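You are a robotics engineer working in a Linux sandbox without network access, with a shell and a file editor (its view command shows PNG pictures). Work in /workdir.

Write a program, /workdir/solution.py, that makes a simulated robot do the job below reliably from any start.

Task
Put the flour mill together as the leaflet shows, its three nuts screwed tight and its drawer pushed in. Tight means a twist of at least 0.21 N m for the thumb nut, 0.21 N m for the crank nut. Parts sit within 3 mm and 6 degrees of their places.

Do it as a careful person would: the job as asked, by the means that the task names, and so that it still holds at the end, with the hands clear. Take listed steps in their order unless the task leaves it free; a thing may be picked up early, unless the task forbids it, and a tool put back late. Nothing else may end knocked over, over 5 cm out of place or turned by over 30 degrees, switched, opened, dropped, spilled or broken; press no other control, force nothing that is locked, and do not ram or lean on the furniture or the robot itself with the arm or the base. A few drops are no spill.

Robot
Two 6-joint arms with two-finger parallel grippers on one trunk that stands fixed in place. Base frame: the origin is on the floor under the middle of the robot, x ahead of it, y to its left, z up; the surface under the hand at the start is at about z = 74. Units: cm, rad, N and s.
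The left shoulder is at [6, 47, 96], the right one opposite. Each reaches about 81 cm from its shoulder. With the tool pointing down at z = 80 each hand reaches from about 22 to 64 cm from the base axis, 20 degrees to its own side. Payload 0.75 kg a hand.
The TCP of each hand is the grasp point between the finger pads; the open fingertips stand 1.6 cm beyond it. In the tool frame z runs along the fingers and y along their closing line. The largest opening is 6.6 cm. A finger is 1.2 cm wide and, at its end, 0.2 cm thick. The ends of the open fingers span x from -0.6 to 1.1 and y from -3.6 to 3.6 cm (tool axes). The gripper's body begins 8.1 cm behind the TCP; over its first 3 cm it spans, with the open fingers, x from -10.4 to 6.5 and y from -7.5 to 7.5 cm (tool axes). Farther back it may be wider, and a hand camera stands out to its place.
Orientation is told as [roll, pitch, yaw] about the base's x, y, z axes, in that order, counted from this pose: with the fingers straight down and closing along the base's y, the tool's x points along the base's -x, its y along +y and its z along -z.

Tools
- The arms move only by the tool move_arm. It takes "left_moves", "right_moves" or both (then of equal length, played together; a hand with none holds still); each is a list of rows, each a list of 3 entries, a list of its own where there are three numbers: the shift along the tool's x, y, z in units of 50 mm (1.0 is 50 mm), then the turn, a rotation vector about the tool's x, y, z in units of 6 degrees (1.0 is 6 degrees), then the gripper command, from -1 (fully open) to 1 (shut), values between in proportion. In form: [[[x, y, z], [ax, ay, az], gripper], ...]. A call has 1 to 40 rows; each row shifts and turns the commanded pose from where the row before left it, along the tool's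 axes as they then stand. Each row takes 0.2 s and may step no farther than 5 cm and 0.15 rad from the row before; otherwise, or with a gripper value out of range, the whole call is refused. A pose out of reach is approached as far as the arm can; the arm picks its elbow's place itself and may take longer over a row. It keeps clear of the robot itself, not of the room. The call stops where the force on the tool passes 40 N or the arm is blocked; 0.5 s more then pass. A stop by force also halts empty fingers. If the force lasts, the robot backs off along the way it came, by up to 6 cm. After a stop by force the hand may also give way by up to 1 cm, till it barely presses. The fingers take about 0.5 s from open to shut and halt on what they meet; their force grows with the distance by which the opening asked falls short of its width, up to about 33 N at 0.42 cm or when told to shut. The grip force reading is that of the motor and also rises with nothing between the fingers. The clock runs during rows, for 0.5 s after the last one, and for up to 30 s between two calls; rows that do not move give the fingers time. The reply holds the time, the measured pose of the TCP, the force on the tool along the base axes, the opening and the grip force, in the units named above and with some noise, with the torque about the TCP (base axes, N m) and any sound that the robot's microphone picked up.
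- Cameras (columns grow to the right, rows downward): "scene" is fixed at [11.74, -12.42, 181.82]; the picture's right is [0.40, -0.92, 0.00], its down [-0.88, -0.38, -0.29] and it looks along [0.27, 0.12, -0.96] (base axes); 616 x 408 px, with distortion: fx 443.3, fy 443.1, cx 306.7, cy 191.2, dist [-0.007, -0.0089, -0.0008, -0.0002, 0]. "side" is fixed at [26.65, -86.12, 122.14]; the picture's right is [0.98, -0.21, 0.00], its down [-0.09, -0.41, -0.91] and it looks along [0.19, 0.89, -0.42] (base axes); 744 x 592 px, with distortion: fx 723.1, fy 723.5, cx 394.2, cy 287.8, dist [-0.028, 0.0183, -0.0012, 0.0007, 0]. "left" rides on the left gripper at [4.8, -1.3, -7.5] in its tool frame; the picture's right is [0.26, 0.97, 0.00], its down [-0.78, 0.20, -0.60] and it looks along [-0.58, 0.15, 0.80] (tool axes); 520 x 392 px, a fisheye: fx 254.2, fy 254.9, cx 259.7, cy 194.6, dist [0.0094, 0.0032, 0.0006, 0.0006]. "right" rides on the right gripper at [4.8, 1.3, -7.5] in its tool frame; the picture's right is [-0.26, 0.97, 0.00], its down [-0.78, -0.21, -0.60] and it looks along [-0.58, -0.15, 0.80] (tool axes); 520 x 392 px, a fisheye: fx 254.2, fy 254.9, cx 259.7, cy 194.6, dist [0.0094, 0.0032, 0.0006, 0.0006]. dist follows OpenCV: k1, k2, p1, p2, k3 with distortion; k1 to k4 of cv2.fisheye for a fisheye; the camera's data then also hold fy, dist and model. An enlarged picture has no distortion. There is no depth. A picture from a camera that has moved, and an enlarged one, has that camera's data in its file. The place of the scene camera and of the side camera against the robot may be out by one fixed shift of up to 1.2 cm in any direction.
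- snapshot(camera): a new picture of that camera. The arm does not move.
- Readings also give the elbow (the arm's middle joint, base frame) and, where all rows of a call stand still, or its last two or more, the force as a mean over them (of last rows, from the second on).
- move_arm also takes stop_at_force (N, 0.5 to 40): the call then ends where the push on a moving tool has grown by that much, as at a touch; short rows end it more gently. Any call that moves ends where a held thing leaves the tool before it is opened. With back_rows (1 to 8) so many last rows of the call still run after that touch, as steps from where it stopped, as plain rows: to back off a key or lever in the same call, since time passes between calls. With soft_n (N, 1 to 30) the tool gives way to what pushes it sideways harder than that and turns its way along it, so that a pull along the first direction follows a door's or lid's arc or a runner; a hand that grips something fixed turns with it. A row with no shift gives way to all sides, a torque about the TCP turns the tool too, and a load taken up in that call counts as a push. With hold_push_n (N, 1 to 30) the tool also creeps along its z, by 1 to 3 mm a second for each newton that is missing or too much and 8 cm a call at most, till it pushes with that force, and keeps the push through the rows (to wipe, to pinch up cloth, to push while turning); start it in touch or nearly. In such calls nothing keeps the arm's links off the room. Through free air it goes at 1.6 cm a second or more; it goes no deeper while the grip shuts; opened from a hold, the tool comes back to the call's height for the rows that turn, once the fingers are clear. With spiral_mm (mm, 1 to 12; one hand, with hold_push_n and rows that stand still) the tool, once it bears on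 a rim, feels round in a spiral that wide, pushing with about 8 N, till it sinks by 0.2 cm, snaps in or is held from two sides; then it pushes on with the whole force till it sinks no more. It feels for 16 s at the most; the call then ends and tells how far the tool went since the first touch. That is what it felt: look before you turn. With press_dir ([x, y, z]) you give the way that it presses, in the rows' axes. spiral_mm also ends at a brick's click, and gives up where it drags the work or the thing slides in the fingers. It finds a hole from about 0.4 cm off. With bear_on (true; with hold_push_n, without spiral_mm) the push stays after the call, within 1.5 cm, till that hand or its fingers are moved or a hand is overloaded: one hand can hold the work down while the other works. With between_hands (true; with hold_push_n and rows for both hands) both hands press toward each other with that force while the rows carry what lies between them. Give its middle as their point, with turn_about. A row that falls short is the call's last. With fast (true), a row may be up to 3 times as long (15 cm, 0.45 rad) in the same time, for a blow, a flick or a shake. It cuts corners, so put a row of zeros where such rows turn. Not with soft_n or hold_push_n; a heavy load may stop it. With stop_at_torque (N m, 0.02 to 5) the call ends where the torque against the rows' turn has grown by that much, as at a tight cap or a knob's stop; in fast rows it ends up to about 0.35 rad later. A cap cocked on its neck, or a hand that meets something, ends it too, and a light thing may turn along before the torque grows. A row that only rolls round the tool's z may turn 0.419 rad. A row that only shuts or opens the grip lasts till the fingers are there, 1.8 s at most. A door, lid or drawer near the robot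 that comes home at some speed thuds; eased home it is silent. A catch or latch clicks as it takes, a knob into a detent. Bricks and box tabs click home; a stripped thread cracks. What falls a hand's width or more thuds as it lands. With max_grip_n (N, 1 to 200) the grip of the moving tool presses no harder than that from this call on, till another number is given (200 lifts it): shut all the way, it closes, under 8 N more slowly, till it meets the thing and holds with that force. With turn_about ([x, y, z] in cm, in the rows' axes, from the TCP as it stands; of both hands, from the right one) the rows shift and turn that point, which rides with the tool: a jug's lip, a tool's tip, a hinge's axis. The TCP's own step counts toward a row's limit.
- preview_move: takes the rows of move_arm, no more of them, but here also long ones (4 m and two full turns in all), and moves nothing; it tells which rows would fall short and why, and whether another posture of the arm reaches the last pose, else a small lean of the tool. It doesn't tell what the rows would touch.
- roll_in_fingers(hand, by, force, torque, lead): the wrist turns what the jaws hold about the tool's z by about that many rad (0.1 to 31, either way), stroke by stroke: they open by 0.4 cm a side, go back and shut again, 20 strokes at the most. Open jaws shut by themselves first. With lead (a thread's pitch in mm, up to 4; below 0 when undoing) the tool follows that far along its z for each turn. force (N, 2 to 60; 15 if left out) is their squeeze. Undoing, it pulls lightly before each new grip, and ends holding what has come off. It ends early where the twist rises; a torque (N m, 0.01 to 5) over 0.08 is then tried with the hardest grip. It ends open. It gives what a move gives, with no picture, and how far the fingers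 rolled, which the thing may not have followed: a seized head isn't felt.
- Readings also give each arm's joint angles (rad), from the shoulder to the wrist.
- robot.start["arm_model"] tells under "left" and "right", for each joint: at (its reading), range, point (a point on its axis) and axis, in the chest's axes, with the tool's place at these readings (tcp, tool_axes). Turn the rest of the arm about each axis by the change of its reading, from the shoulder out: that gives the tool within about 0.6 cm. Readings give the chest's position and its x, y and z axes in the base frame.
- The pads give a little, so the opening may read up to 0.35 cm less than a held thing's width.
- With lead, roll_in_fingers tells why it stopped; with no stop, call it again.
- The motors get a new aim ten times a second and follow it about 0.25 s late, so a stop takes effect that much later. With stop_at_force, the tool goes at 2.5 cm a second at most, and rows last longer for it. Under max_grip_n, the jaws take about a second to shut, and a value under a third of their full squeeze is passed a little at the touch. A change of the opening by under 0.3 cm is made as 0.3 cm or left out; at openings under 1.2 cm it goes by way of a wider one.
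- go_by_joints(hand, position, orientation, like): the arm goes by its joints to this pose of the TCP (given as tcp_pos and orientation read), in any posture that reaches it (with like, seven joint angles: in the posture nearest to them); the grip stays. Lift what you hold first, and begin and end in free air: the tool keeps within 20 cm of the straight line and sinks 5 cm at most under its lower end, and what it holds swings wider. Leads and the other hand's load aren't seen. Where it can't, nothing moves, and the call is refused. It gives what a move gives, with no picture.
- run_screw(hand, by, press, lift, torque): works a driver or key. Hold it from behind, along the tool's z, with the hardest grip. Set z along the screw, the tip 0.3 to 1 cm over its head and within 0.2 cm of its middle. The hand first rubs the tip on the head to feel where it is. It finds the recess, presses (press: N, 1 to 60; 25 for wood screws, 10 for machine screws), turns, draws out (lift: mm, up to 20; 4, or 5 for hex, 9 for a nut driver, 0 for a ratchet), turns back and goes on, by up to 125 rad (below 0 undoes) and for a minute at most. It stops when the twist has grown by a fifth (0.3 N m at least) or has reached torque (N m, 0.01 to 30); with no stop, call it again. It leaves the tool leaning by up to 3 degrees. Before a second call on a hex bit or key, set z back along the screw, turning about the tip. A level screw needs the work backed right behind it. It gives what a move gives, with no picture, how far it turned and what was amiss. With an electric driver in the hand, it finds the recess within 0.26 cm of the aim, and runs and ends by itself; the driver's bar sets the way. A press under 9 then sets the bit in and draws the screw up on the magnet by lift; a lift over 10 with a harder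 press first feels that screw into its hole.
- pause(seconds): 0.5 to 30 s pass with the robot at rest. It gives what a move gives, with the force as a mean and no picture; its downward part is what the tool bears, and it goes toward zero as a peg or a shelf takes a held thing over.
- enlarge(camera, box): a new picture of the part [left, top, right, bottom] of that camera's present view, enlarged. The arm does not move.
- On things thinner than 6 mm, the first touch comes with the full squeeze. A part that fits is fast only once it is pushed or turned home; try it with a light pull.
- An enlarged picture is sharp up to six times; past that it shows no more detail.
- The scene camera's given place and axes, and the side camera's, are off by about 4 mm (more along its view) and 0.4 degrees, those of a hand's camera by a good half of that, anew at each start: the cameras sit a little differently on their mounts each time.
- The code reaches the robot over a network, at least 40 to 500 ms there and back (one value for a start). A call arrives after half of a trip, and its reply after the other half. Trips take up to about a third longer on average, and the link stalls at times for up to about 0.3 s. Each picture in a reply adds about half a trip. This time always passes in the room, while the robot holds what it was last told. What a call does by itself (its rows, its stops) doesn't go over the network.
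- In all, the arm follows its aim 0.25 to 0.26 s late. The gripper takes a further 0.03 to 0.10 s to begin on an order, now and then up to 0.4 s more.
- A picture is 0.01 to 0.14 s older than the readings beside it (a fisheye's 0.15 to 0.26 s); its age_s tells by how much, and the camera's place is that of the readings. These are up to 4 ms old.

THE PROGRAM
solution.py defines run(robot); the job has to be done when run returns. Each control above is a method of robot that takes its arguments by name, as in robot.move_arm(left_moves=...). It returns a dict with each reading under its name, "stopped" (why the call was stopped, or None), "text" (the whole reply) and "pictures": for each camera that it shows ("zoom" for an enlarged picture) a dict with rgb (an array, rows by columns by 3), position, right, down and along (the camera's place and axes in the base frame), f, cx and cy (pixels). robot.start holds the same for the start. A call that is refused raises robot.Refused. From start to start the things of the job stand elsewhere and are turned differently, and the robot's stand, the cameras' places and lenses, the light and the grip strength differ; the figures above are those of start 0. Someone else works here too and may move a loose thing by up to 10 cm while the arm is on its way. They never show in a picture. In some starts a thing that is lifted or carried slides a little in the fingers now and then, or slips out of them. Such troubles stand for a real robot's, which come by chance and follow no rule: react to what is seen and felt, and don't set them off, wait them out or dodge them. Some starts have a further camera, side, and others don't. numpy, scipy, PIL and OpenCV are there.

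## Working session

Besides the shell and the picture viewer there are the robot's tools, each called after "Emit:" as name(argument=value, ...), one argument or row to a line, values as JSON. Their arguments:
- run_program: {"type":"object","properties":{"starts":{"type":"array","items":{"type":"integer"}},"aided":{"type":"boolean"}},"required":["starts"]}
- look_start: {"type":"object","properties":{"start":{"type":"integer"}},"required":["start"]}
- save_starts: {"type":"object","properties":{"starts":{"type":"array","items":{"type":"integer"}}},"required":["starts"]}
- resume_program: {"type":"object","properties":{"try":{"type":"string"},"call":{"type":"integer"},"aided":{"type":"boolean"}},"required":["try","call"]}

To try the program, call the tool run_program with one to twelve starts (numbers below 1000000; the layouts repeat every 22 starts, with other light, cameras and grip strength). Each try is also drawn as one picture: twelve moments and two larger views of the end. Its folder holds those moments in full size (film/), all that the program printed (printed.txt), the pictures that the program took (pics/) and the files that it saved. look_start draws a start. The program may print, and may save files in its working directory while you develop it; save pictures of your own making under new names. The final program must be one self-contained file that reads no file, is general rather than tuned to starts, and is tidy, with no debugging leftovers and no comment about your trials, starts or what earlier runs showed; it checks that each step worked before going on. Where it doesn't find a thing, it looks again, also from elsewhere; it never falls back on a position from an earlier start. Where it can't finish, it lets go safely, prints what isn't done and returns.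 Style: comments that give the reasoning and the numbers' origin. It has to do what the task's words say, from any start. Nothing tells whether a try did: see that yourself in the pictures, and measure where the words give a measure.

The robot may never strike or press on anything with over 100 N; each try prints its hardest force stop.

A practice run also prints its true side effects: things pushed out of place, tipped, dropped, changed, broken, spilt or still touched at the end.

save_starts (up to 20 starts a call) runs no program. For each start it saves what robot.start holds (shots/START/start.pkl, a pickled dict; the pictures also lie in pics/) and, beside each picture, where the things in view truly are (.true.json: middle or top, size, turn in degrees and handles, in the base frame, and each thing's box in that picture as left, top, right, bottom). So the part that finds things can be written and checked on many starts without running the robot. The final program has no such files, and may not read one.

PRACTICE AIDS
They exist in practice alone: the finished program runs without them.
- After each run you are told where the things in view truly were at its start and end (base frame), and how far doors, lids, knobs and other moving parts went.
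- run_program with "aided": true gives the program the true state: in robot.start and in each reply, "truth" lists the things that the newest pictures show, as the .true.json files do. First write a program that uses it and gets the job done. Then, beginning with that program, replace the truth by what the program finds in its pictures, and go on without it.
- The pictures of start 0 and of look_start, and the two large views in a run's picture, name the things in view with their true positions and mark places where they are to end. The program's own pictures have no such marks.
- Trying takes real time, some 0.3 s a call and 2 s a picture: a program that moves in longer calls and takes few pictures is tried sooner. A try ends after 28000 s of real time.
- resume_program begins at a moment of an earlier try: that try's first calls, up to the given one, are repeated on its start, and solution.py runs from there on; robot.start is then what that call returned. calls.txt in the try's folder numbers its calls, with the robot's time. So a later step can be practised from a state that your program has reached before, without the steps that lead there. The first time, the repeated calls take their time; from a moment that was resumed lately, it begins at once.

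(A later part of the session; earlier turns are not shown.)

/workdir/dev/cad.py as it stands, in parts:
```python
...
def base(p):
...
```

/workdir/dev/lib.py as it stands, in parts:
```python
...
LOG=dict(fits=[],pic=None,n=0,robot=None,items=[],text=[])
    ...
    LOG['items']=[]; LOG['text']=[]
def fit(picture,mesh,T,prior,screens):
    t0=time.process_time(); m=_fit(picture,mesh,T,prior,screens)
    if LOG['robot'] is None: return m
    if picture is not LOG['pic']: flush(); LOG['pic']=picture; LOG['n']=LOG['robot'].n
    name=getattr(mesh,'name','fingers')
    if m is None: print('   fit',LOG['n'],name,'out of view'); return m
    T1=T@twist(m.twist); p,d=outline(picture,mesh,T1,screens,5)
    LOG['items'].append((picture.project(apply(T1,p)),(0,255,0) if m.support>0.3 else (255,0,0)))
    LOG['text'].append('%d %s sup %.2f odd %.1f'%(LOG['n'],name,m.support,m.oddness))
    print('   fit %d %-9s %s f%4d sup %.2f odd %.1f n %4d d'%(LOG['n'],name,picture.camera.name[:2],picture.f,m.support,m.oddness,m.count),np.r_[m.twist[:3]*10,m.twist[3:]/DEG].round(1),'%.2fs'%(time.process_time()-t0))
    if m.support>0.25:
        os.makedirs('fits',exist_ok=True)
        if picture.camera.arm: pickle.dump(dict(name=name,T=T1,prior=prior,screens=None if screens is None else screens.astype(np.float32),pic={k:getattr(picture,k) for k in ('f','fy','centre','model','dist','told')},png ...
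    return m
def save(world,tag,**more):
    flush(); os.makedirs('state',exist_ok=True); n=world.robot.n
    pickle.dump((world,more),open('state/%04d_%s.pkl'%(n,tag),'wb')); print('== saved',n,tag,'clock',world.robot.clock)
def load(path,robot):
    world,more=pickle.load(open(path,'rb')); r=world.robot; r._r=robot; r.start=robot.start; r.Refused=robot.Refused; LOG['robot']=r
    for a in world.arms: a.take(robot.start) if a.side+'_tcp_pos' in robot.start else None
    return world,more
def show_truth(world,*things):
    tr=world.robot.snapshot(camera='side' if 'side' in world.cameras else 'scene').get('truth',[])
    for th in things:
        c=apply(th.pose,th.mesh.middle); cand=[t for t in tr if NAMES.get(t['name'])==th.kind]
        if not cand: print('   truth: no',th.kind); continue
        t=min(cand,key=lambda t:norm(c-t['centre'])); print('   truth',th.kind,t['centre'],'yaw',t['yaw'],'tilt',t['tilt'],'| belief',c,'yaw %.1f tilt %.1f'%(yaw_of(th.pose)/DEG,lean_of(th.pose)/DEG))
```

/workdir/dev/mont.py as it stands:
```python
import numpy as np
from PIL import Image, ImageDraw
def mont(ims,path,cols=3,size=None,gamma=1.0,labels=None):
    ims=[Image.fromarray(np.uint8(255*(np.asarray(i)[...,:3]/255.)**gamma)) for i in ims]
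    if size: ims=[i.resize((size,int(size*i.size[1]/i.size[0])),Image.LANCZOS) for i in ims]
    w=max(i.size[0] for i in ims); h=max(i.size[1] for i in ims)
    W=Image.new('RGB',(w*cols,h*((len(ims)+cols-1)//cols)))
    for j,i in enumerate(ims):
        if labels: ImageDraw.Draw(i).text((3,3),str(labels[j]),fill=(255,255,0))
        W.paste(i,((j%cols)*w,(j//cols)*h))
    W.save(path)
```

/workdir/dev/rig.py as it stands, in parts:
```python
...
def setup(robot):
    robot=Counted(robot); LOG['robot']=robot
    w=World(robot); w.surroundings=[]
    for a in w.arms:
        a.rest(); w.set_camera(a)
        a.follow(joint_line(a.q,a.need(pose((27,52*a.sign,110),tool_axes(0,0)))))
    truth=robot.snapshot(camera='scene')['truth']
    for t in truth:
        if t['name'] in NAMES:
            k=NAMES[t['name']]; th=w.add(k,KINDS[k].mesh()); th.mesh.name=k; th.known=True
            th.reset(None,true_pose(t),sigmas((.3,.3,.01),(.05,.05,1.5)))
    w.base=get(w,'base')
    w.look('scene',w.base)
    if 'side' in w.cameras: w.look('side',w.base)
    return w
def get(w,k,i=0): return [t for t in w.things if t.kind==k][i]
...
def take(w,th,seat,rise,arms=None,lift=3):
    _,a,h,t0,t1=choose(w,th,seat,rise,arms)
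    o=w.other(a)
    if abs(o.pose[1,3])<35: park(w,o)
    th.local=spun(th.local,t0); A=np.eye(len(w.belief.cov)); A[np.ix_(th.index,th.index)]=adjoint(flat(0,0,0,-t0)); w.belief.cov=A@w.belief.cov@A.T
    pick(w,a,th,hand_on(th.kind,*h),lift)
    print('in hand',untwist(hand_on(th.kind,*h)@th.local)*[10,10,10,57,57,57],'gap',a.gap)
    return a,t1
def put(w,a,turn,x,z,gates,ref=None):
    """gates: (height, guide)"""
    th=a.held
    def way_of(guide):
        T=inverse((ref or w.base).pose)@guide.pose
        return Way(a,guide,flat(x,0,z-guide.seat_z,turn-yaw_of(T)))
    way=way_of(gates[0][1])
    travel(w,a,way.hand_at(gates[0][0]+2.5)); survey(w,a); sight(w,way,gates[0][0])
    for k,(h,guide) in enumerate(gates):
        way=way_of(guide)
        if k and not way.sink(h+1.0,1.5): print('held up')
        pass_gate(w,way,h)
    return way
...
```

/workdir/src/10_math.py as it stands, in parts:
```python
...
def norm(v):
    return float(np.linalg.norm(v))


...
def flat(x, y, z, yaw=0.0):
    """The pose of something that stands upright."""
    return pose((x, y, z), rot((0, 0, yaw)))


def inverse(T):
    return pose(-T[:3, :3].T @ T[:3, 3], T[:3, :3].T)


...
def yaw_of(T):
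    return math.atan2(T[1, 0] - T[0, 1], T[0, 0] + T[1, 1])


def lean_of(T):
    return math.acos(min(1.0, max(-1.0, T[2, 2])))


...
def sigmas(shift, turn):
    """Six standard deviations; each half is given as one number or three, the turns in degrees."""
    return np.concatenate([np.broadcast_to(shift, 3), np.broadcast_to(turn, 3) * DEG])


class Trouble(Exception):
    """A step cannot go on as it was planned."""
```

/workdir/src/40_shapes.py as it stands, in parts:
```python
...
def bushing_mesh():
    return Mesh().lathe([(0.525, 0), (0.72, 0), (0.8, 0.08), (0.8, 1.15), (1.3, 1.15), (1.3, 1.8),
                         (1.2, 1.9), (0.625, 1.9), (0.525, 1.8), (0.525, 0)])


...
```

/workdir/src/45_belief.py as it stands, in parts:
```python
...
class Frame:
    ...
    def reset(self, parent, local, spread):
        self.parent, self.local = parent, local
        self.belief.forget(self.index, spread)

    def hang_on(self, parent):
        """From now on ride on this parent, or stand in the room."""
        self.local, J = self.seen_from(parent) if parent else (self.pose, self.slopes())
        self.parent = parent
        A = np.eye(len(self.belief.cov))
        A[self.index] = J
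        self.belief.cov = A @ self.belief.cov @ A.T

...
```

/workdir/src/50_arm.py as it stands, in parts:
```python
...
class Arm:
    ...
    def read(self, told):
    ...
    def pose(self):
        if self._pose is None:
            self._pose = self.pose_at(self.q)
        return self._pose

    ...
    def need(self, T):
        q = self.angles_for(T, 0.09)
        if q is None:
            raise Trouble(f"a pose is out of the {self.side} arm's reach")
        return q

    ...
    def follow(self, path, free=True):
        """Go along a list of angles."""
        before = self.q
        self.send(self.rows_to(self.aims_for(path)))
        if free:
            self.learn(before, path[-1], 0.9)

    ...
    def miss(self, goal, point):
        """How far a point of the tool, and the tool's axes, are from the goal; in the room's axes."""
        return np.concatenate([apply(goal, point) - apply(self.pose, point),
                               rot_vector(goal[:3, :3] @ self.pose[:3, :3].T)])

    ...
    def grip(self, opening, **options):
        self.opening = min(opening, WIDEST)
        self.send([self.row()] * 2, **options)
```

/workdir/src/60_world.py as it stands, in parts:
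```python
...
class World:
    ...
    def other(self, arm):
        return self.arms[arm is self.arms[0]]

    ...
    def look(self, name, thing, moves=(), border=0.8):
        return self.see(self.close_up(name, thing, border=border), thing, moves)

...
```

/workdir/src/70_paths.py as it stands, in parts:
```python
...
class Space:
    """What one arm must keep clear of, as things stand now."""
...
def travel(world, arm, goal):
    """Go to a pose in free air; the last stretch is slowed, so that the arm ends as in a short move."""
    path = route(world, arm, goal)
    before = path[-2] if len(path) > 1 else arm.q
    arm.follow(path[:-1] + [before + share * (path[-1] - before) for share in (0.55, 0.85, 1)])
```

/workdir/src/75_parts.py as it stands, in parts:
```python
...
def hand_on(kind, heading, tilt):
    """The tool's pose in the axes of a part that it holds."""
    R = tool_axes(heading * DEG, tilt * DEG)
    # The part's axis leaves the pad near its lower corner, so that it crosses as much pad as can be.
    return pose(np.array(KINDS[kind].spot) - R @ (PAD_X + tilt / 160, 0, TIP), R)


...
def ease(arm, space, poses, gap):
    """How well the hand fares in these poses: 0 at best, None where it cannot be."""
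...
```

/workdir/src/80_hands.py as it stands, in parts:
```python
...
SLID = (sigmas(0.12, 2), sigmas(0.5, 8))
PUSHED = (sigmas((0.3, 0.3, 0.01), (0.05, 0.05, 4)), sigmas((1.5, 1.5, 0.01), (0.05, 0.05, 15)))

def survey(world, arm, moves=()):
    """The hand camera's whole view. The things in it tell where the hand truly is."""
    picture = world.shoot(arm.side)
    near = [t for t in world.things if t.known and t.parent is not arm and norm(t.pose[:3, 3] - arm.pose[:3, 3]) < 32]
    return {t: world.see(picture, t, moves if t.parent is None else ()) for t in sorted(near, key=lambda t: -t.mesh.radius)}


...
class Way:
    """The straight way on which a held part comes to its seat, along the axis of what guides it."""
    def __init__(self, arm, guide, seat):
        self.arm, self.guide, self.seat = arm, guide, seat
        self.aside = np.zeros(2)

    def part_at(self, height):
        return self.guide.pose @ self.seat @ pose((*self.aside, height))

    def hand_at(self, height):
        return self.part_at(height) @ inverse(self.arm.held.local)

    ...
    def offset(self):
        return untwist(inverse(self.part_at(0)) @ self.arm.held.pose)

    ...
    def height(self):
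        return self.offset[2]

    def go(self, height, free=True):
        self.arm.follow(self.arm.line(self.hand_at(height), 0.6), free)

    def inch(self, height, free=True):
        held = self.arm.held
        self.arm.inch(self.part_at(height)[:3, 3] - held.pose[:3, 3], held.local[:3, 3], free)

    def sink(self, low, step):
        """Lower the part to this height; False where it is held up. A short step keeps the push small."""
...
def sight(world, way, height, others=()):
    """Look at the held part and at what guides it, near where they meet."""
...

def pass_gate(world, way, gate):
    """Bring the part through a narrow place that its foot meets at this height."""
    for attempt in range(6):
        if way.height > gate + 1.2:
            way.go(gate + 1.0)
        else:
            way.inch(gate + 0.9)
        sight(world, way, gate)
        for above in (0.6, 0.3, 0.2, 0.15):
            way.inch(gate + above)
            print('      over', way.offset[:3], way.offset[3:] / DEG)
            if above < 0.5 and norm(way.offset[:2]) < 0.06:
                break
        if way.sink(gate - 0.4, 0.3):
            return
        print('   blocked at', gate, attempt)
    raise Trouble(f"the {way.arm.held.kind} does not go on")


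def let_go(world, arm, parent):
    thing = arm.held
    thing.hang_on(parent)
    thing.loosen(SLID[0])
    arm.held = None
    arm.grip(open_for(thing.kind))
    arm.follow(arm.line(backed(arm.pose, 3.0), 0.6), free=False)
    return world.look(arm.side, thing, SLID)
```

Emit:
run_program(
  starts=[0,3],
  aided=true,
)

```text
start 0: the program ran to its end; ended at 105 s after 98 calls; force stops 0; side effects: fm nut0 is still touched; picture: runs/022_start0/film.png
truly, at the start (base frame, cm): flour mill base middle [46.5, -2.0, 83.5], turned -92.0 degrees; flour drawer middle [38.0, -36.5, 76.2], turned 87.0 degrees; bushing middle [46.3, 39.1, 76.9], turned -93.0 degrees; bushing middle [46.0, 33.1, 76.9], turned -93.0 degrees; spindle middle [52.5, 22.8, 82.1], turned -93.0 degrees; cone burr middle [45.1, 25.7, 77.6], turned -93.0 degrees; burr housing middle [29.4, -10.7, 76.3], turned -30.0 degrees; hopper middle [39.7, -24.7, 76.6], turned -153.0 degrees; spacer middle [53.8, 38.8, 80.4], turned -93.0 degrees; spacer middle [53.5, 32.8, 80.4], turned -93.0 degrees; bridge bar middle [38.5, 33.5, 77.2], turned -93.0 degrees; crank middle [48.8, -26.3, 76.9], turned 87.0 degrees; thumb nut middle [34.8, 11.6, 74.7], turned 65.0 degrees; thumb nut middle [30.4, 1.7, 74.7], turned -32.0 degrees; crank nut middle [38.4, 21.5, 77.3], turned 87.0 degrees; mill parts board middle [45.9, 30.1, 76.0], turned -93.0 degrees
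truly, at the end (base frame, cm): flour mill base middle [46.5, -1.9, 83.5], turned -92.0 degrees; flour drawer middle [38.0, -36.5, 76.2], turned 87.0 degrees; bushing middle [46.3, 39.1, 76.9], turned -93.0 degrees; bushing middle [46.6, -2.0, 80.7], turned -153.0 degrees; spindle middle [52.5, 22.8, 82.1], turned -93.0 degrees; cone burr middle [45.1, 25.7, 77.6], turned -93.0 degrees; burr housing middle [29.4, -10.7, 76.3], turned -30.0 degrees; hopper middle [39.7, -24.7, 76.6], turned -153.0 degrees; spacer middle [53.8, 38.8, 80.4], turned -93.0 degrees; spacer middle [53.5, 32.8, 80.4], turned -93.0 degrees; bridge bar middle [38.5, 33.5, 77.2], turned -93.0 degrees; crank middle [48.8, -26.3, 76.9], turned 87.0 degrees; thumb nut middle [46.7, 3.6, 92.7], turned -12.0 degrees; thumb nut middle [30.4, 1.7, 74.7], turned -32.0 degrees; crank nut middle [38.4, 21.5, 77.3], turned 87.0 degrees; pusher middle [36.1, -63.8, 79.6], turned -90.0 degrees
s
   fit 79 thumb nut le f 980 sup 0.75 odd 0.3 n  357 d [-0.3 -0.3  0.1 -0.1 -0.3  0.2] 0.04s
   fit 79 thumb nut le f 980 sup 0.75 odd 0.1 n  359 d [-0.3 -0.3  0.1 -0.  -0.3 -0.2] 0.05s
in hand [-1.36  0.17  0.87 -0.02 -0.13  0.28] gap 2.51
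   fit 82 base      le f 254 sup 0.76 odd 2.4 n  296 d [ 0.1 -3.5 -2.  -0.3  0.2  0.1] 0.08s
   fit 82 spindle out of view
   fit 82 burr out of view
   fit 82 crank nut out of view
   fit 82 bushing out of view
   fit 82 thumb nut out of view
   fit 83 thumb nut le f 637 sup 0.75 odd 0.6 n  232 d [ 0.1  0.  -0.1  0.1  0.  -0. ] 0.06s
   fit 83 thumb nut le f 637 sup 0.75 odd 0.2 n  234 d [ 0.2  0.  -0.2  0.1 -0.   0. ] 0.03s
   fit 83 thumb nut le f 637 sup 0.77 odd 0.1 n  224 d [ 0.3  0.  -0.2  0.  -0.   0.6] 0.04s
   fit 83 base      le f 637 sup 0.79 odd 4.9 n  197 d [-0.1 -0.5  1.8 -0.  -0.2  0.4] 0.02s
   fit 86 thumb nut le f 780 sup 0.75 odd 0.2 n  285 d [ 0.  -0.   0.  -0.  -0.   0.1] 0.08s
   fit 86 thumb nut le f 780 sup 0.74 odd 0.1 n  285 d [ 0.  -0.   0.  -0.1 -0.   0. ] 0.05s
   fit 86 thumb nut le f 780 sup 0.77 odd 0.0 n  273 d [ 0.  -0.   0.  -0.1 -0.   0.4] 0.04s
   fit 86 base      le f 780 sup 0.82 odd 1.6 n  142 d [-0.5  0.1  0.2  0.   0.1  0. ] 0.02s
[-0.01 -0.06  2.25 -0.01  0.   -0.  ]
[ 0.04  0.01  1.96 -0.01  0.   -0.  ]
[ 0.01  0.    1.75 -0.01  0.   -0.  ]
== saved 89 nut clock 98.6
      sink 1.75 -> 1.45 [-0.    0.01  1.51] [-0.3   0.27 -0.1 ] [-1.3, 0.9, 1.2]
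      sink 1.51 -> 1.21 [0.   0.01 1.32] [-0.35  0.38 -0.02] [-1.4, 1.9, 2.2]
      sink 1.32 -> 1.02 [-0.07  0.02  0.79] [-0.35  0.27 -0.14] [2.0, -2.0, 2.1]
      sink 0.79 -> 0.49 [-0.05  0.01  0.61] [-0.16  0.38 -0.3 ] [-7.7, 7.3, 0.3]
      sink 0.61 -> 0.31 [-0.04  0.02  0.6 ] [-0.16  0.27 -0.19] [-3.1, 2.6, 5.1]
      sink 0.60 -> 0.30 [-0.03  0.02  0.6 ] [-0.07  0.27 -0.13] [-4.1, 3.9, 8.4]
False
   fit 97 thumb nut le f1097 sup 0.77 odd 1.5 n  396 d [ 0.   0.   0.   0.2 -0.4  0.2] 0.07s
   fit 97 thumb nut le f1097 sup 0.77 odd 0.4 n  393 d [ 0.1  0.1 -0.   0.4 -0.6  0.4] 0.05s
   fit 97 thumb nut le f1097 sup 0.79 odd 0.1 n  381 d [ 0.1  0.1 -0.   0.3 -0.6  0.9] 0.06s
   fit 97 base      le f1097 sup 0.79 odd 0.6 n   39 d [-0.2 -0.   0.   0.   0.   0. ] 0.02s
[ 0.05 -0.    0.64  0.   -0.   -0.  ]
   truth thumb nut [46.7, 3.6, 92.7] yaw -12.0 tilt 0 | belief [46.98  3.59 92.74] yaw -32.7 tilt 0.4
   truth base [46.5, -1.9, 83.5] yaw -92.0 tilt 0 | belief [46.7  -1.98 83.49] yaw -92.7 tilt 0.1
== saved 98 nut2 clock 104.4

start 3: the program ran to its end; ended at 116 s after 91 calls; force stops 0; side effects: fm nut0 is still touched; picture: runs/022_start3/film.png
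truly, at the start (base frame, cm): flour mill base middle [46.1, 8.0, 83.5], turned -90.0 degrees; flour drawer middle [33.8, -29.2, 76.2], turned 43.0 degrees; bushing middle [45.1, 49.3, 76.9], turned -89.0 degrees; bushing middle [45.2, 43.3, 76.9], turned -89.0 degrees; spindle middle [52.5, 33.5, 82.1], turned -89.0 degrees; cone burr middle [44.9, 35.8, 77.6], turned -89.0 degrees; burr housing middle [30.2, -12.7, 76.3], turned 111.0 degrees; hopper middle [44.6, -12.4, 76.6], turned -64.0 degrees; spacer middle [52.6, 49.5, 80.4], turned -89.0 degrees; spacer middle [52.7, 43.5, 80.4], turned -89.0 degrees; bridge bar middle [37.7, 43.2, 77.2], turned -89.0 degrees; crank middle [49.1, -27.1, 76.9], turned 113.0 degrees; thumb nut middle [27.8, 7.3, 74.7], turned -85.0 degrees; thumb nut middle [34.7, 1.7, 74.7], turned 141.0 degrees; crank nut middle [38.5, 31.2, 77.3], turned 91.0 degrees; mill parts board middle [45.3, 40.3, 76.0], turned -89.0 degrees
truly, at the end (base frame, cm): flour mill base middle [46.1, 8.0, 83.5], turned -90.0 degrees; flour drawer middle [33.8, -29.2, 76.2], turned 43.0 degrees; bushing middle [45.1, 49.3, 76.9], turned -89.0 degrees; bushing middle [46.1, 8.0, 80.7], turned -150.0 degrees; spindle middle [52.5, 33.5, 82.1], turned -89.0 degrees; cone burr middle [44.9, 35.8, 77.6], turned -89.0 degrees; burr housing middle [30.2, -12.7, 76.3], turned 111.0 degrees; hopper middle [44.6, -12.4, 76.6], turned -64.0 degrees; spacer middle [52.6, 49.5, 80.4], turned -89.0 degrees; spacer middle [52.7, 43.5, 80.4], turned -89.0 degrees; bridge bar middle [37.7, 43.2, 77.2], turned -89.0 degrees; crank middle [49.1, -27.1, 76.9], turned 113.0 degrees; thumb nut middle [46.1, 13.6, 92.7], turned -8.0 degrees; thumb nut middle [34.7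, 1.7, 74.7], turned 141.0 degrees; crank nut middle [38.5, 31.2, 77.3], turned 91.0 degrees; flour mill leaflet middle [64.7, -1.7, 87.3], turned -89.0 degrees
p 0.77 odd 0.3 n  376 d [-0.6 -0.  -0.2  0.  -0.5 -2.1] 0.05s
in hand [-0.55  0.25  0.15  0.13 -0.34 -0.77] gap 2.58
   fit 75 base      le f 254 sup 0.64 odd 1.5 n  321 d [ 0.7 -1.7 -0.  -0.1  0.1 -0.2] 0.09s
   fit 75 spindle out of view
   fit 75 burr out of view
   fit 75 crank nut out of view
   fit 75 bushing   le f 254 sup 0.65 odd 1.2 n  134 d [ 0.5 -0.1  0.2 -0.1 -0.1 -0. ] 0.02s
   fit 75 thumb nut le f 254 sup 0.41 odd 0.8 n   57 d [-0.4  0.4  0.1  0.1  0.   0.1] 0.01s
   fit 76 thumb nut le f 699 sup 0.74 odd 0.5 n  252 d [ 0.  -0.  -0.1  0.   0.1 -0.3] 0.06s
   fit 76 thumb nut le f 699 sup 0.73 odd 0.3 n  250 d [ 0.  -0.  -0.1  0.   0.1 -0.6] 0.04s
   fit 76 thumb nut le f 699 sup 0.74 odd 0.2 n  251 d [ 0.1 -0.  -0.1  0.   0.1 -2. ] 0.04s
   fit 76 base      le f 699 sup 0.75 odd 3.7 n  404 d [-1.   0.4  1.   0.1  0.2  0. ] 0.05s
   fit 79 thumb nut le f 837 sup 0.74 odd 0.1 n  299 d [ 0.   0.   0.  -0.  -0.  -0.1] 0.08s
   fit 79 thumb nut le f 837 sup 0.74 odd 0.2 n  300 d [ 0.   0.  -0.  -0.  -0.  -0.5] 0.04s
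   fit 79 thumb nut le f 837 sup 0.75 odd 0.2 n  302 d [-0.   0.   0.  -0.  -0.  -1.5] 0.05s
   fit 79 base      le f 837 sup 0.77 odd 0.8 n  307 d [-0.3  0.1  0.1  0.   0.  -0. ] 0.03s
[ 0.04  0.    2.11 -0.   -0.   -0.01]
[ 0.02 -0.    1.96 -0.   -0.   -0.01]
[ 0.01  0.02  1.82 -0.   -0.   -0.01]
== saved 82 nut clock 108.4
      sink 1.82 -> 1.52 [-0.02  0.01  1.48] [-0.14 -0.26 -0.59] [1.5, -0.8, 2.9]
      sink 1.48 -> 1.18 [-0.04  0.06  1.12] [-0.14 -0.25 -0.34] [1.4, 0.0, 3.1]
      sink 1.12 -> 0.82 [-0.   -0.07  0.87] [-0.05 -0.25 -0.26] [1.1, -0.1, 2.4]
      sink 0.87 -> 0.57 [-0.03  0.02  0.55] [ 0.06 -0.21 -0.7 ] [2.7, -1.9, 1.1]
      sink 0.55 -> 0.25 [-0.02  0.05  0.54] [ 0.06 -0.33 -0.7 ] [-1.6, 2.3, 8.2]
      sink 0.54 -> 0.24 [-0.    0.06  0.53] [ 0.06 -0.44 -0.58] [-1.5, 5.3, 9.9]
False
   fit 90 thumb nut le f1138 sup 0.79 odd 0.6 n  403 d [ 0.1 -0.  -0.1 -0.  -0.2 -0. ] 0.08s
   fit 90 thumb nut le f1138 sup 0.78 odd 0.3 n  402 d [ 0.3 -0.  -0.1 -0.  -0.2  0.1] 0.06s
   fit 90 thumb nut le f1138 sup 0.79 odd 0.1 n  402 d [ 0.3 -0.  -0.1 -0.  -0.3  0.2] 0.06s
   fit 90 base      le f1138 sup 0.78 odd 1.2 n  214 d [-0.2  0.3  0.2  0.  -0.   0.1] 0.03s
[ 0.1   0.02  0.55 -0.   -0.01 -0.01]
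   truth thumb nut [46.1, 13.6, 92.7] yaw -8.0 tilt 0 | belief [46.17 13.56 92.66] yaw -75.6 tilt 0.5
   truth base [46.1, 8.0, 83.5] yaw -90.0 tilt 0 | belief [46.15  8.04 83.5 ] yaw -89.9 tilt 0.1
== saved 91 nut2 clock 115.2
```

```bash
cd /workdir; grep -v "fit " runs/022_start0/printed.txt | cut -c1-150 | head -60; python3 - <<'EOF'
import sys,glob; sys.path.insert(0,'dev')
from mont import *
fs=sorted(glob.glob('runs/022_start0/ov/*.jpg'))
print(len(fs))
mont([Image.open(f) for f in fs[-9:]],'pics/m.png',3,460)
EOF
```

```text
choose bushing (np.float64(-0.9), 'left', (0, 35), 150, 90)
in hand [-1.72 -0.1   0.71 -0.13 -0.23  0.51] gap 2.48
      over [ 0.09 -0.05  1.81] [ 0.07  0.21 -0.38]
      over [0.03 0.09 1.43] [ 0.07  0.22 -0.39]
      over [-0.11  0.02  1.3 ] [ 0.17  0.33 -0.38]
      over [-0.1  -0.01  1.28] [ 0.17  0.33 -0.49]
      sink 1.28 -> 0.98 [-0.07 -0.04  1.14] [ 0.08  0.33 -0.67] [-4.1, 2.6, 4.9]
      sink 1.14 -> 0.84 [-0.05 -0.05  1.13] [ 0.17  0.16 -0.72] [-4.2, 3.2, 7.6]
      sink 1.13 -> 0.83 [-0.03 -0.05  1.13] [ 0.21  0.04 -0.75] [-3.8, 1.8, 9.1]
   blocked at 1.15 0
      over [ 0.04 -0.07  1.88] [ 0.75  0.54 -0.58]
      over [ 0.06 -0.05  1.74] [ 0.5   0.33 -0.46]
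      over [-0.    0.01  1.31] [ 0.49  0.33 -0.52]
      sink 1.31 -> 1.01 [-0.01  0.04  1.11] [ 0.58  0.05 -0.57] [2.5, -5.4, 5.9]
      sink 1.11 -> 0.81 [-0.04  0.02  0.79] [ 0.25  0.06 -0.81] [1.4, -2.9, 2.2]
      sink 0.79 -> 0.50 [-0.07  0.03  0.18] [ 0.15  0.3  -0.48] [-0.6, 2.4, 2.3]
sink True
      sink 0.18 -> -0.12 [-0.01 -0.02  0.11] [ 0.19 -0.04 -0.73] [-8.6, 11.4, 7.4]
      sink 0.11 -> -0.19 [-0.01 -0.02  0.11] [ 0.19 -0.04 -0.67] [-6.0, 7.2, 9.5]
sink False
True rel [0.02 0.05 5.78] lean 0.0 yaw 89.4
   truth bushing [46.6, -2.0, 80.7] yaw -153.0 tilt 0 | belief [46.6  -1.86 80.73] yaw -2.9 tilt 0.0
   truth base [46.5, -2.0, 83.5] yaw -92.0 tilt 0 | belief [46.56 -1.85 83.5 ] yaw -92.3 tilt 0.0
== saved 65 bushing clock 69.8
choose thumb nut (np.float64(-0.35), 'left', (0, 35), 345, 60)
in hand [-1.36  0.17  0.87 -0.02 -0.13  0.28] gap 2.51
[-0.01 -0.06  2.25 -0.01  0.   -0.  ]
[ 0.04  0.01  1.96 -0.01  0.   -0.  ]
[ 0.01  0.    1.75 -0.01  0.   -0.  ]
== saved 89 nut clock 98.6
      sink 1.75 -> 1.45 [-0.    0.01  1.51] [-0.3   0.27 -0.1 ] [-1.3, 0.9, 1.2]
      sink 1.51 -> 1.21 [0.   0.01 1.32] [-0.35  0.38 -0.02] [-1.4, 1.9, 2.2]
      sink 1.32 -> 1.02 [-0.07  0.02  0.79] [-0.35  0.27 -0.14] [2.0, -2.0, 2.1]
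      sink 0.79 -> 0.49 [-0.05  0.01  0.61] [-0.16  0.38 -0.3 ] [-7.7, 7.3, 0.3]
      sink 0.61 -> 0.31 [-0.04  0.02  0.6 ] [-0.16  0.27 -0.19] [-3.1, 2.6, 5.1]
      sink 0.60 -> 0.30 [-0.03  0.02  0.6 ] [-0.07  0.27 -0.13] [-4.1, 3.9, 8.4]
False
[ 0.05 -0.    0.64  0.   -0.   -0.  ]
   truth thumb nut [46.7, 3.6, 92.7] yaw -12.0 tilt 0 | belief [46.98  3.59 92.74] yaw -32.7 tilt 0.4
   truth base [46.5, -1.9, 83.5] yaw -92.0 tilt 0 | belief [46.7  -1.98 83.49] yaw -92.7 tilt 0.1
== saved 98 nut2 clock 104.4
23
```

View /workdir/pics/m.png

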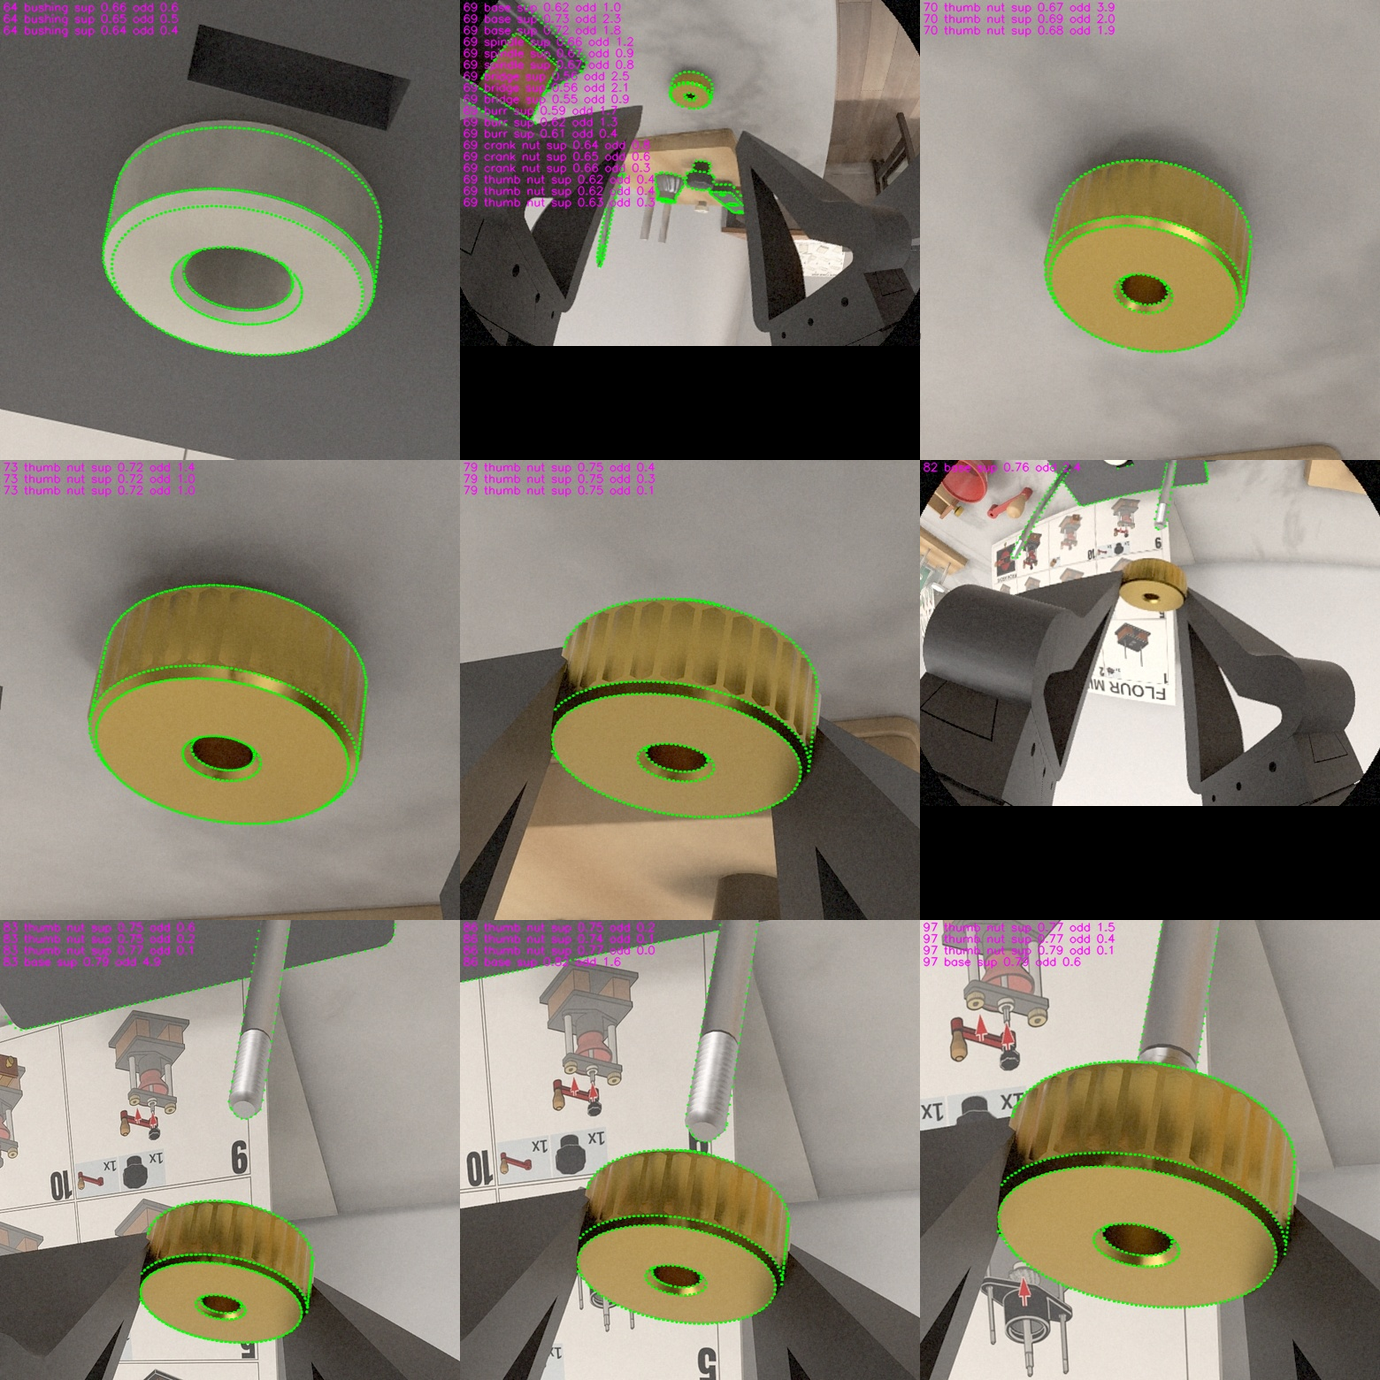

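```bash
cd /workdir; tail -5 runs/022_start0/calls.txt | cut -c1-200; ls runs/022_start0/state; cat > solution.py <<'EOF'
import sys; sys.path.insert(0,'/workdir/dev')
from rig import *
def run(robot):
    w,more=load('/workdir/runs/022_start0/state/0098_nut2.pkl',robot)
    way=more['way']; a=way.arm; th=a.held; b=w.base
    axis=lambda h,ang: b.pose@flat(-5.6,0,17.36+h,ang)
    G=hand_on('thumb nut',0,35)
    now=yaw_of(inverse(b.pose)@a.pose@inverse(G)); h=way.height
    sp=Space(w,a,without=(th,w.other(a)))
    print('now',now/DEG,[(d,None if (e:=ease(a,sp,[axis(h,d*DEG)@G],4.0)) is None else round(e,1)) for d in range(-90,200,15)])
    def sweep(a0,a1,h,free):
        n=int(abs(a1-a0)/0.14)+1
        a.follow([a.need(axis(h,x)@G) for x in np.linspace(a0,a1,n+1)[1:]],free)
        m=a.miss(axis(h,a1)@G,(PAD_X,0,TIP)); print('   miss',m[:3]*10,m[3:]/DEG,'F',a.reply['left_ft_force'],'M',a.reply['left_moment'],'gap',a.gap)
    lo,hi=0*DEG,120*DEG
    sweep(now,lo,h-0.3,False); show_truth(w,th)
    th.hang_on(b); a.held=None
    for k in range(16):
        a.grip(3.8); sweep(lo,hi,h,True)
        th.reset(b,flat(-5.6,0,17.36+h,0),sigmas((.03,.03,.1),(1,1,.1)))
        if k%2==0:
            w.look('left',th,SLID); h=th.local[2,3]-17.36; print('h',h)
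        a.grip(0); sweep(hi,lo,h-0.25,False); show_truth(w,th)
    save(w,'turned')
EOF
```

```text
94 102.6 s move_arm
95 103.4 s move_arm
96 104.4 s pause
97 104.5 s enlarge
98 104.8 s snapshot
0065_bushing.pkl
0089_nut.pkl
0098_nut2.pkl
```

Emit:
resume_program(
  try="022_start0",
  call=98,
  aided=true,
)

```text
start 0: the program ran to its end; ended at 285 s after 98 calls; force stops 0; side effects: fm nut0 is still touched; picture: runs/023_start0/film.png
truly, at the start (base frame, cm): flour mill base middle [46.5, -2.0, 83.5], turned -92.0 degrees; flour drawer middle [38.0, -36.5, 76.2], turned 87.0 degrees; bushing middle [46.3, 39.1, 76.9], turned -93.0 degrees; bushing middle [46.0, 33.1, 76.9], turned -93.0 degrees; spindle middle [52.5, 22.8, 82.1], turned -93.0 degrees; cone burr middle [45.1, 25.7, 77.6], turned -93.0 degrees; burr housing middle [29.4, -10.7, 76.3], turned -30.0 degrees; hopper middle [39.7, -24.7, 76.6], turned -153.0 degrees; spacer middle [53.8, 38.8, 80.4], turned -93.0 degrees; spacer middle [53.5, 32.8, 80.4], turned -93.0 degrees; bridge bar middle [38.5, 33.5, 77.2], turned -93.0 degrees; crank middle [48.8, -26.3, 76.9], turned 87.0 degrees; thumb nut middle [34.8, 11.6, 74.7], turned 65.0 degrees; thumb nut middle [30.4, 1.7, 74.7], turned -32.0 degrees; crank nut middle [38.4, 21.5, 77.3], turned 87.0 degrees; mill parts board middle [45.9, 30.1, 76.0], turned -93.0 degrees
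truly, at the end (base frame, cm): flour mill base middle [46.7, -1.9, 83.5], turned -93.0 degrees; flour drawer middle [38.0, -36.5, 76.2], turned 87.0 degrees; bushing middle [46.3, 39.1, 76.9], turned -93.0 degrees; bushing middle [46.8, -1.9, 80.7], turned -154.0 degrees; spindle middle [52.5, 22.8, 82.1], turned -93.0 degrees; cone burr middle [45.1, 25.7, 77.6], turned -93.0 degrees; burr housing middle [29.4, -10.7, 76.3], turned -30.0 degrees; hopper middle [39.7, -24.7, 76.6], turned -153.0 degrees; spacer middle [53.8, 38.8, 80.4], turned -93.0 degrees; spacer middle [53.5, 32.8, 80.4], turned -93.0 degrees; bridge bar middle [38.5, 33.5, 77.2], turned -93.0 degrees; crank middle [48.8, -26.3, 76.9], turned 87.0 degrees; thumb nut middle [47.0, 3.7, 92.2], turned 166.0 degrees; thumb nut middle [30.4, 1.7, 74.7], turned -32.0 degrees; crank nut middle [38.4, 21.5, 77.3], turned 87.0 degrees; pusher middle [36.1, -63.8, 79.6], turned -90.0 degrees
0.8 n  376 d [-0.7  0.6 -0.8  0.2  0.3 -0.1] 0.04s
   fit 164 thumb nut le f 972 sup 0.77 odd 0.3 n  375 d [-0.7  0.7 -0.8  0.2  0.3 -1.1] 0.05s
h 0.41284096124459424
   miss [-1.29  0.49 -2.6 ] [ 0.44  0.39 -0.5 ] F [-6.9, 5.0, 1.9] M [0.06, -0.15, 0.09] gap 2.67
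   truth thumb nut [47.0, 3.7, 92.4] yaw 35.0 tilt 0 | belief [46.96  3.66 92.51] yaw -92.6 tilt 0.3
   miss [0.99 0.1  0.26] [ 0.44  0.06 -0.01] F [-6.6, 11.6, -1.5] M [-0.07, 0.07, -0.03] gap 3.76
   miss [-1.31 -0.28 -2.47] [ 0.11  0.6  -0.23] F [-8.3, 6.4, 2.1] M [0.06, -0.26, 0.06] gap 2.67
   truth thumb nut [47.0, 3.7, 92.3] yaw -83.0 tilt 0 | belief [46.95  3.66 92.51] yaw -92.6 tilt 0.1
   miss [0.21 0.09 0.72] [-0.12 -0.08 -0.18] F [-7.6, 12.0, -1.2] M [-0.02, 0.04, -0.02] gap 3.76
   fit 176 thumb nut le f 981 sup 0.76 odd 1.3 n  379 d [-0.5  0.8 -1.   0.1  0.2 -0. ] 0.06s
   fit 176 thumb nut le f 981 sup 0.76 odd 0.9 n  378 d [-0.5  0.8 -1.1  0.2  0.2 -0.1] 0.05s
   fit 176 thumb nut le f 981 sup 0.76 odd 0.3 n  377 d [-0.6  0.9 -1.1  0.2  0.3 -0.5] 0.05s
h 0.3519139834830689
   miss [-1.14  0.52 -3.58] [ 0.28  0.59 -0.1 ] F [-6.0, 3.5, 1.7] M [0.12, -0.18, 0.11] gap 2.51
   truth thumb nut [47.0, 3.7, 92.3] yaw 156.0 tilt 0 | belief [46.96  3.66 92.45] yaw -92.6 tilt 0.3
   miss [-0.34 -0.67 -0.09] [-0.05  0.08  0.21] F [-7.6, 11.8, -0.9] M [-0.07, 0.08, -0.05] gap 3.8
   miss [-0.94  0.85 -2.69] [ 0.45  0.39 -0.6 ] F [-7.0, 3.6, 2.0] M [0.06, -0.15, 0.08] gap 2.67
   truth thumb nut [47.0, 3.7, 92.3] yaw 36.0 tilt 0 | belief [46.96  3.66 92.45] yaw -92.6 tilt 0.1
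   miss [ 0.52 -0.1  -0.17] [ 0.06 -0.12 -0.2 ] F [-8.0, 12.5, -3.0] M [-0.09, 0.09, -0.08] gap 3.76
   fit 188 thumb nut le f 989 sup 0.77 odd 1.2 n  377 d [-0.5  0.5 -1.   0.1  0.3 -0. ] 0.06s
   fit 188 thumb nut le f 989 sup 0.77 odd 0.8 n  377 d [-0.6  0.6 -1.   0.2  0.3 -0.1] 0.05s
   fit 188 thumb nut le f 989 sup 0.76 odd 0.3 n  372 d [-0.6  0.6 -1.1  0.2  0.3 -1.1] 0.05s
h 0.29368806436375294
   miss [-1.22  0.99 -4.05] [ 0.4   0.58 -0.33] F [-7.4, 6.0, 2.9] M [0.08, -0.26, 0.09] gap 2.51
   truth thumb nut [47.0, 3.7, 92.2] yaw -71.0 tilt 0 | belief [46.96  3.67 92.39] yaw -92.6 tilt 0.3
   miss [-0.01  0.88 -0.6 ] [ 0.08  0.26 -0.13] F [-7.0, 12.5, -1.5] M [-0.13, 0.0, -0.11] gap 3.8
   miss [-1.31  0.47 -3.34] [ 0.34  0.39 -0.6 ] F [-5.8, 3.3, 2.2] M [-0.02, -0.1, 0.07] gap 2.64
   truth thumb nut [47.0, 3.7, 92.2] yaw 166.0 tilt 0 | belief [46.96  3.66 92.39] yaw -92.6 tilt 0.1
== saved 196 turned clock 285.2
```

```bash
cd /workdir; grep -E "truth|^h |^now" runs/023_start0/printed.txt | cut -c1-250
```

```text
now 59.454787701890496 [(-90, None), (-75, None), (-60, None), (-45, None), (-30, None), (-15, np.float64(-0.2)), (0, np.float64(-0.1)), (15, np.float64(-0.1)), (30, np.float64(-0.0)), (45, np.float64(-0.0)), (60, np.float64(-0.0)), (75, np.float64(-
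   truth thumb nut [46.7, 3.6, 92.7] yaw -71.0 tilt 0 | belief [46.77  3.59 92.79] yaw -92.6 tilt 1.1
h 0.6448886651970795
   truth thumb nut [46.9, 3.6, 92.7] yaw 155.0 tilt 0 | belief [46.9   3.65 92.74] yaw -92.6 tilt 0.4
   truth thumb nut [46.9, 3.7, 92.7] yaw 33.0 tilt 0 | belief [46.91  3.64 92.74] yaw -92.6 tilt 0.1
h 0.6176673239138317
   truth thumb nut [46.9, 3.7, 92.6] yaw -87.0 tilt 0 | belief [46.93  3.65 92.72] yaw -92.6 tilt 0.3
   truth thumb nut [46.9, 3.7, 92.6] yaw 155.0 tilt 0 | belief [46.92  3.65 92.72] yaw -92.6 tilt 0.1
h 0.5665982718365896
   truth thumb nut [46.9, 3.7, 92.6] yaw 33.0 tilt 0 | belief [46.94  3.66 92.66] yaw -92.6 tilt 0.3
   truth thumb nut [47.0, 3.7, 92.5] yaw -86.0 tilt 0 | belief [46.93  3.65 92.66] yaw -92.6 tilt 0.1
h 0.5204165030692494
   truth thumb nut [47.0, 3.7, 92.5] yaw 155.0 tilt 0 | belief [46.95  3.66 92.62] yaw -92.6 tilt 0.3
   truth thumb nut [47.0, 3.7, 92.5] yaw 34.0 tilt 0 | belief [46.94  3.66 92.62] yaw -92.6 tilt 0.1
h 0.45902665730002923
   truth thumb nut [47.0, 3.7, 92.4] yaw -85.0 tilt 0 | belief [46.95  3.66 92.56] yaw -92.6 tilt 0.3
   truth thumb nut [47.0, 3.7, 92.4] yaw 155.0 tilt 0 | belief [46.95  3.66 92.56] yaw -92.6 tilt 0.1
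h 0.41284096124459424
   truth thumb nut [47.0, 3.7, 92.4] yaw 35.0 tilt 0 | belief [46.96  3.66 92.51] yaw -92.6 tilt 0.3
   truth thumb nut [47.0, 3.7, 92.3] yaw -83.0 tilt 0 | belief [46.95  3.66 92.51] yaw -92.6 tilt 0.1
h 0.3519139834830689
   truth thumb nut [47.0, 3.7, 92.3] yaw 156.0 tilt 0 | belief [46.96  3.66 92.45] yaw -92.6 tilt 0.3
   truth thumb nut [47.0, 3.7, 92.3] yaw 36.0 tilt 0 | belief [46.96  3.66 92.45] yaw -92.6 tilt 0.1
h 0.29368806436375294
   truth thumb nut [47.0, 3.7, 92.2] yaw -71.0 tilt 0 | belief [46.96  3.67 92.39] yaw -92.6 tilt 0.3
   truth thumb nut [47.0, 3.7, 92.2] yaw 166.0 tilt 0 | belief [46.96  3.66 92.39] yaw -92.6 tilt 0.1
```

```bash
cd /workdir; python3 - <<'EOF'
p='src/40_shapes.py'; s=open(p).read()
s=s.replace("(0.8, 1.15), (1.3, 1.15), (1.3, 1.8)","(0.8, 1.05), (1.3, 1.05), (1.3, 1.8)")
open(p,'w').write(s)
p='src/80_hands.py'; s=open(p).read()
a=s.index("def pass_gate"); b=s.index("def let_go")
s=s[:a]+'''# Where a part is held up again and again, the aim is moved about by a little (cm, cm, rad).
DITHER = [(0, 0, 0), (0, 0, 0), (0.07, 0, 0.05), (-0.07, 0, -0.05), (0, 0.07, 0), (0, -0.07, 0.09), (0.14, 0, -0.09),
          (-0.14, 0, 0), (0, 0.14, 0.05), (0, -0.14, -0.05)]


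def pass_gate(world, way, gate, first):
    """Bring the part through a narrow place that its foot meets at this height."""
    for attempt, aside in enumerate(DITHER):
        way.aside = aside
        if attempt:
            way.go(way.height + 0.8, first)
        elif first:
            way.go(gate + 1.0)
        elif not way.sink(gate + 0.8, 1.5):
            continue
        sight(world, way, gate)
        level = min(way.height, gate + 1.0) if not attempt else way.height
        for _ in range(2):
            if way.height > gate + 0.4 and way.height < gate + 1.3:
                way.inch(max(way.height - 0.35, gate + 0.2), first)
                print('      over', way.offset[:3], way.offset[3:] / DEG)
        if way.sink(gate - 0.35, 0.3):
            return
        print('   blocked at', gate, attempt)
    raise Trouble(f"the {way.arm.held.kind} does not go on")


'''+s[b:]
s=s.replace("self.aside = np.zeros(2)","self.aside = (0, 0, 0)").replace("self.seat @ pose((*self.aside, height))","self.seat @ flat(*self.aside[:2], height, self.aside[2])")
open(p,'w').write(s)
p='dev/rig.py'; s=open(p).read()
a=s.index("def put(")
s=s[:a]+'''def put(w,a,turn,x,z,gates,ref=None,low=0):
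    """gates: (height, guide)"""
    th=a.held; th.seat_z=z
    def way_of(guide):
        T=inverse((ref or w.base).pose)@guide.pose
        return Way(a,guide,flat(x,0,z-guide.seat_z,turn-yaw_of(T)))
    way=way_of(gates[0][1])
    travel(w,a,way.hand_at(gates[0][0]+2.5)); survey(w,a,SLID); sight(w,way,gates[0][0])
    for k,(h,guide) in enumerate(gates):
        way=way_of(guide); print('  gate',h,guide.kind)
        pass_gate(w,way,h,k==0)
    print('sink',way.sink(low+0.6,1.5)); print('sink',way.sink(low-0.5,0.3))
    return way
def finish(w,way):
    a=way.arm; th=a.held
    print(let_go(w,a,w.base),'rel',th.local[:3,3],'lean %.1f yaw %.1f'%(lean_of(th.local)/DEG,yaw_of(th.local)/DEG)); show_truth(w,th,w.base)
def stack(w,k,i,x,z,gates,ref=None,lift=3,arms=None):
    th=get(w,k,i); b=w.base; print('#####',k,i)
    gates=[(h,get(w,g)) for h,g in gates]; ref=ref and get(w,ref)
    seat=b.pose@flat(x,0,z,yaw_of(inverse(b.pose)@ref.pose) if ref else 0)
    a,turn=take(w,th,seat,gates[0][0]+2.5,arms,lift); save(w,'held_'+k.replace(' ',''),turn=turn,side=a.side)
    finish(w,put(w,a,turn,x,z,gates,ref)); save(w,k.replace(' ',''))
CHAIN=[('bushing',1,0,5.75,[(1.05,'base')]),
 ('spindle',0,0,5.85,[(1.8,'base')]),
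 ('burr',0,0,8.15,[(13.2,'spindle'),(12.07,'spindle'),(10.27,'spindle'),(2.46,'spindle')],'spindle'),
 ('housing',0,0,6.8,[(12.2,'base'),(3,'base')]),
 ('spacer',0,-5.6,7.56,[(11.44,'base')]),('spacer',1,5.6,7.56,[(11.44,'base')]),
 ('hopper',0,0,10.72,[(10.53,'base'),(0.68,'base')]),
 ('bridge',0,0,16.36,[(4.9,'spindle'),(2.64,'base')]),
 ('bushing',0,0,16.31,[(5.04,'spindle'),(3.91,'spindle'),(2.11,'spindle'),(1.05,'bridge')])]
'''
s=s.replace("    w.base=get(w,'base')\n","    w.base=get(w,'base'); w.base.seat_z=0\n")
open(p,'w').write(s)
p='src/80_hands.py'; s=open(p).read()
s=s.replace("return {t: world.see(picture, t, moves if t.parent is None else ())","return {t: world.see(picture, t, PUSHED[:1] if t.parent is None else SLID[:1])").replace("def survey(world, arm, moves=()):","def survey(world, arm, *_):")
open(p,'w').write(s)
p='dev/lib.py'; s=open(p).read()
s=s.replace("""    print('   fit %d %-9s""","""    if prior_key(name)!=LOG.get('last') or m.support>LOG['sup']+0.04: print('   fit %d %-9s""")
s=s.replace("    if m.support>0.25:\n","    LOG['last']=prior_key(name); LOG['sup']=m.support\n    if m.support>0.25:\n")
s=s.replace("def fit(picture","def prior_key(name): return LOG['n'],name\ndef fit(picture")
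s=s.replace("    if m is None: print('   fit',LOG['n'],name,'out of view'); return m","    if m is None: return m")
s=s.replace("""    LOG['items'].append((""","""    if LOG.get('last')==prior_key(name) and LOG['items'] and m.support<LOG['sup']+0.04 and norm(T[:3,3]-LOG['T'][:3,3])<0.01: return m
    LOG['T']=T
    LOG['items'].append((""")
s=s.replace("    if prior_key(name)!=LOG.get('last') or m.support>LOG['sup']+0.04: print(","    print(")
open(p,'w').write(s)
EOF
cat > solution.py <<'EOF'
import sys; sys.path.insert(0,'/workdir/dev')
from rig import *
def run(robot):
    w=setup(robot)
    try:
        for step in CHAIN: stack(w,*step)
    except Trouble as t:
        print('TROUBLE',t); save(w,'trouble')
EOF
```

```text
(no output)
```

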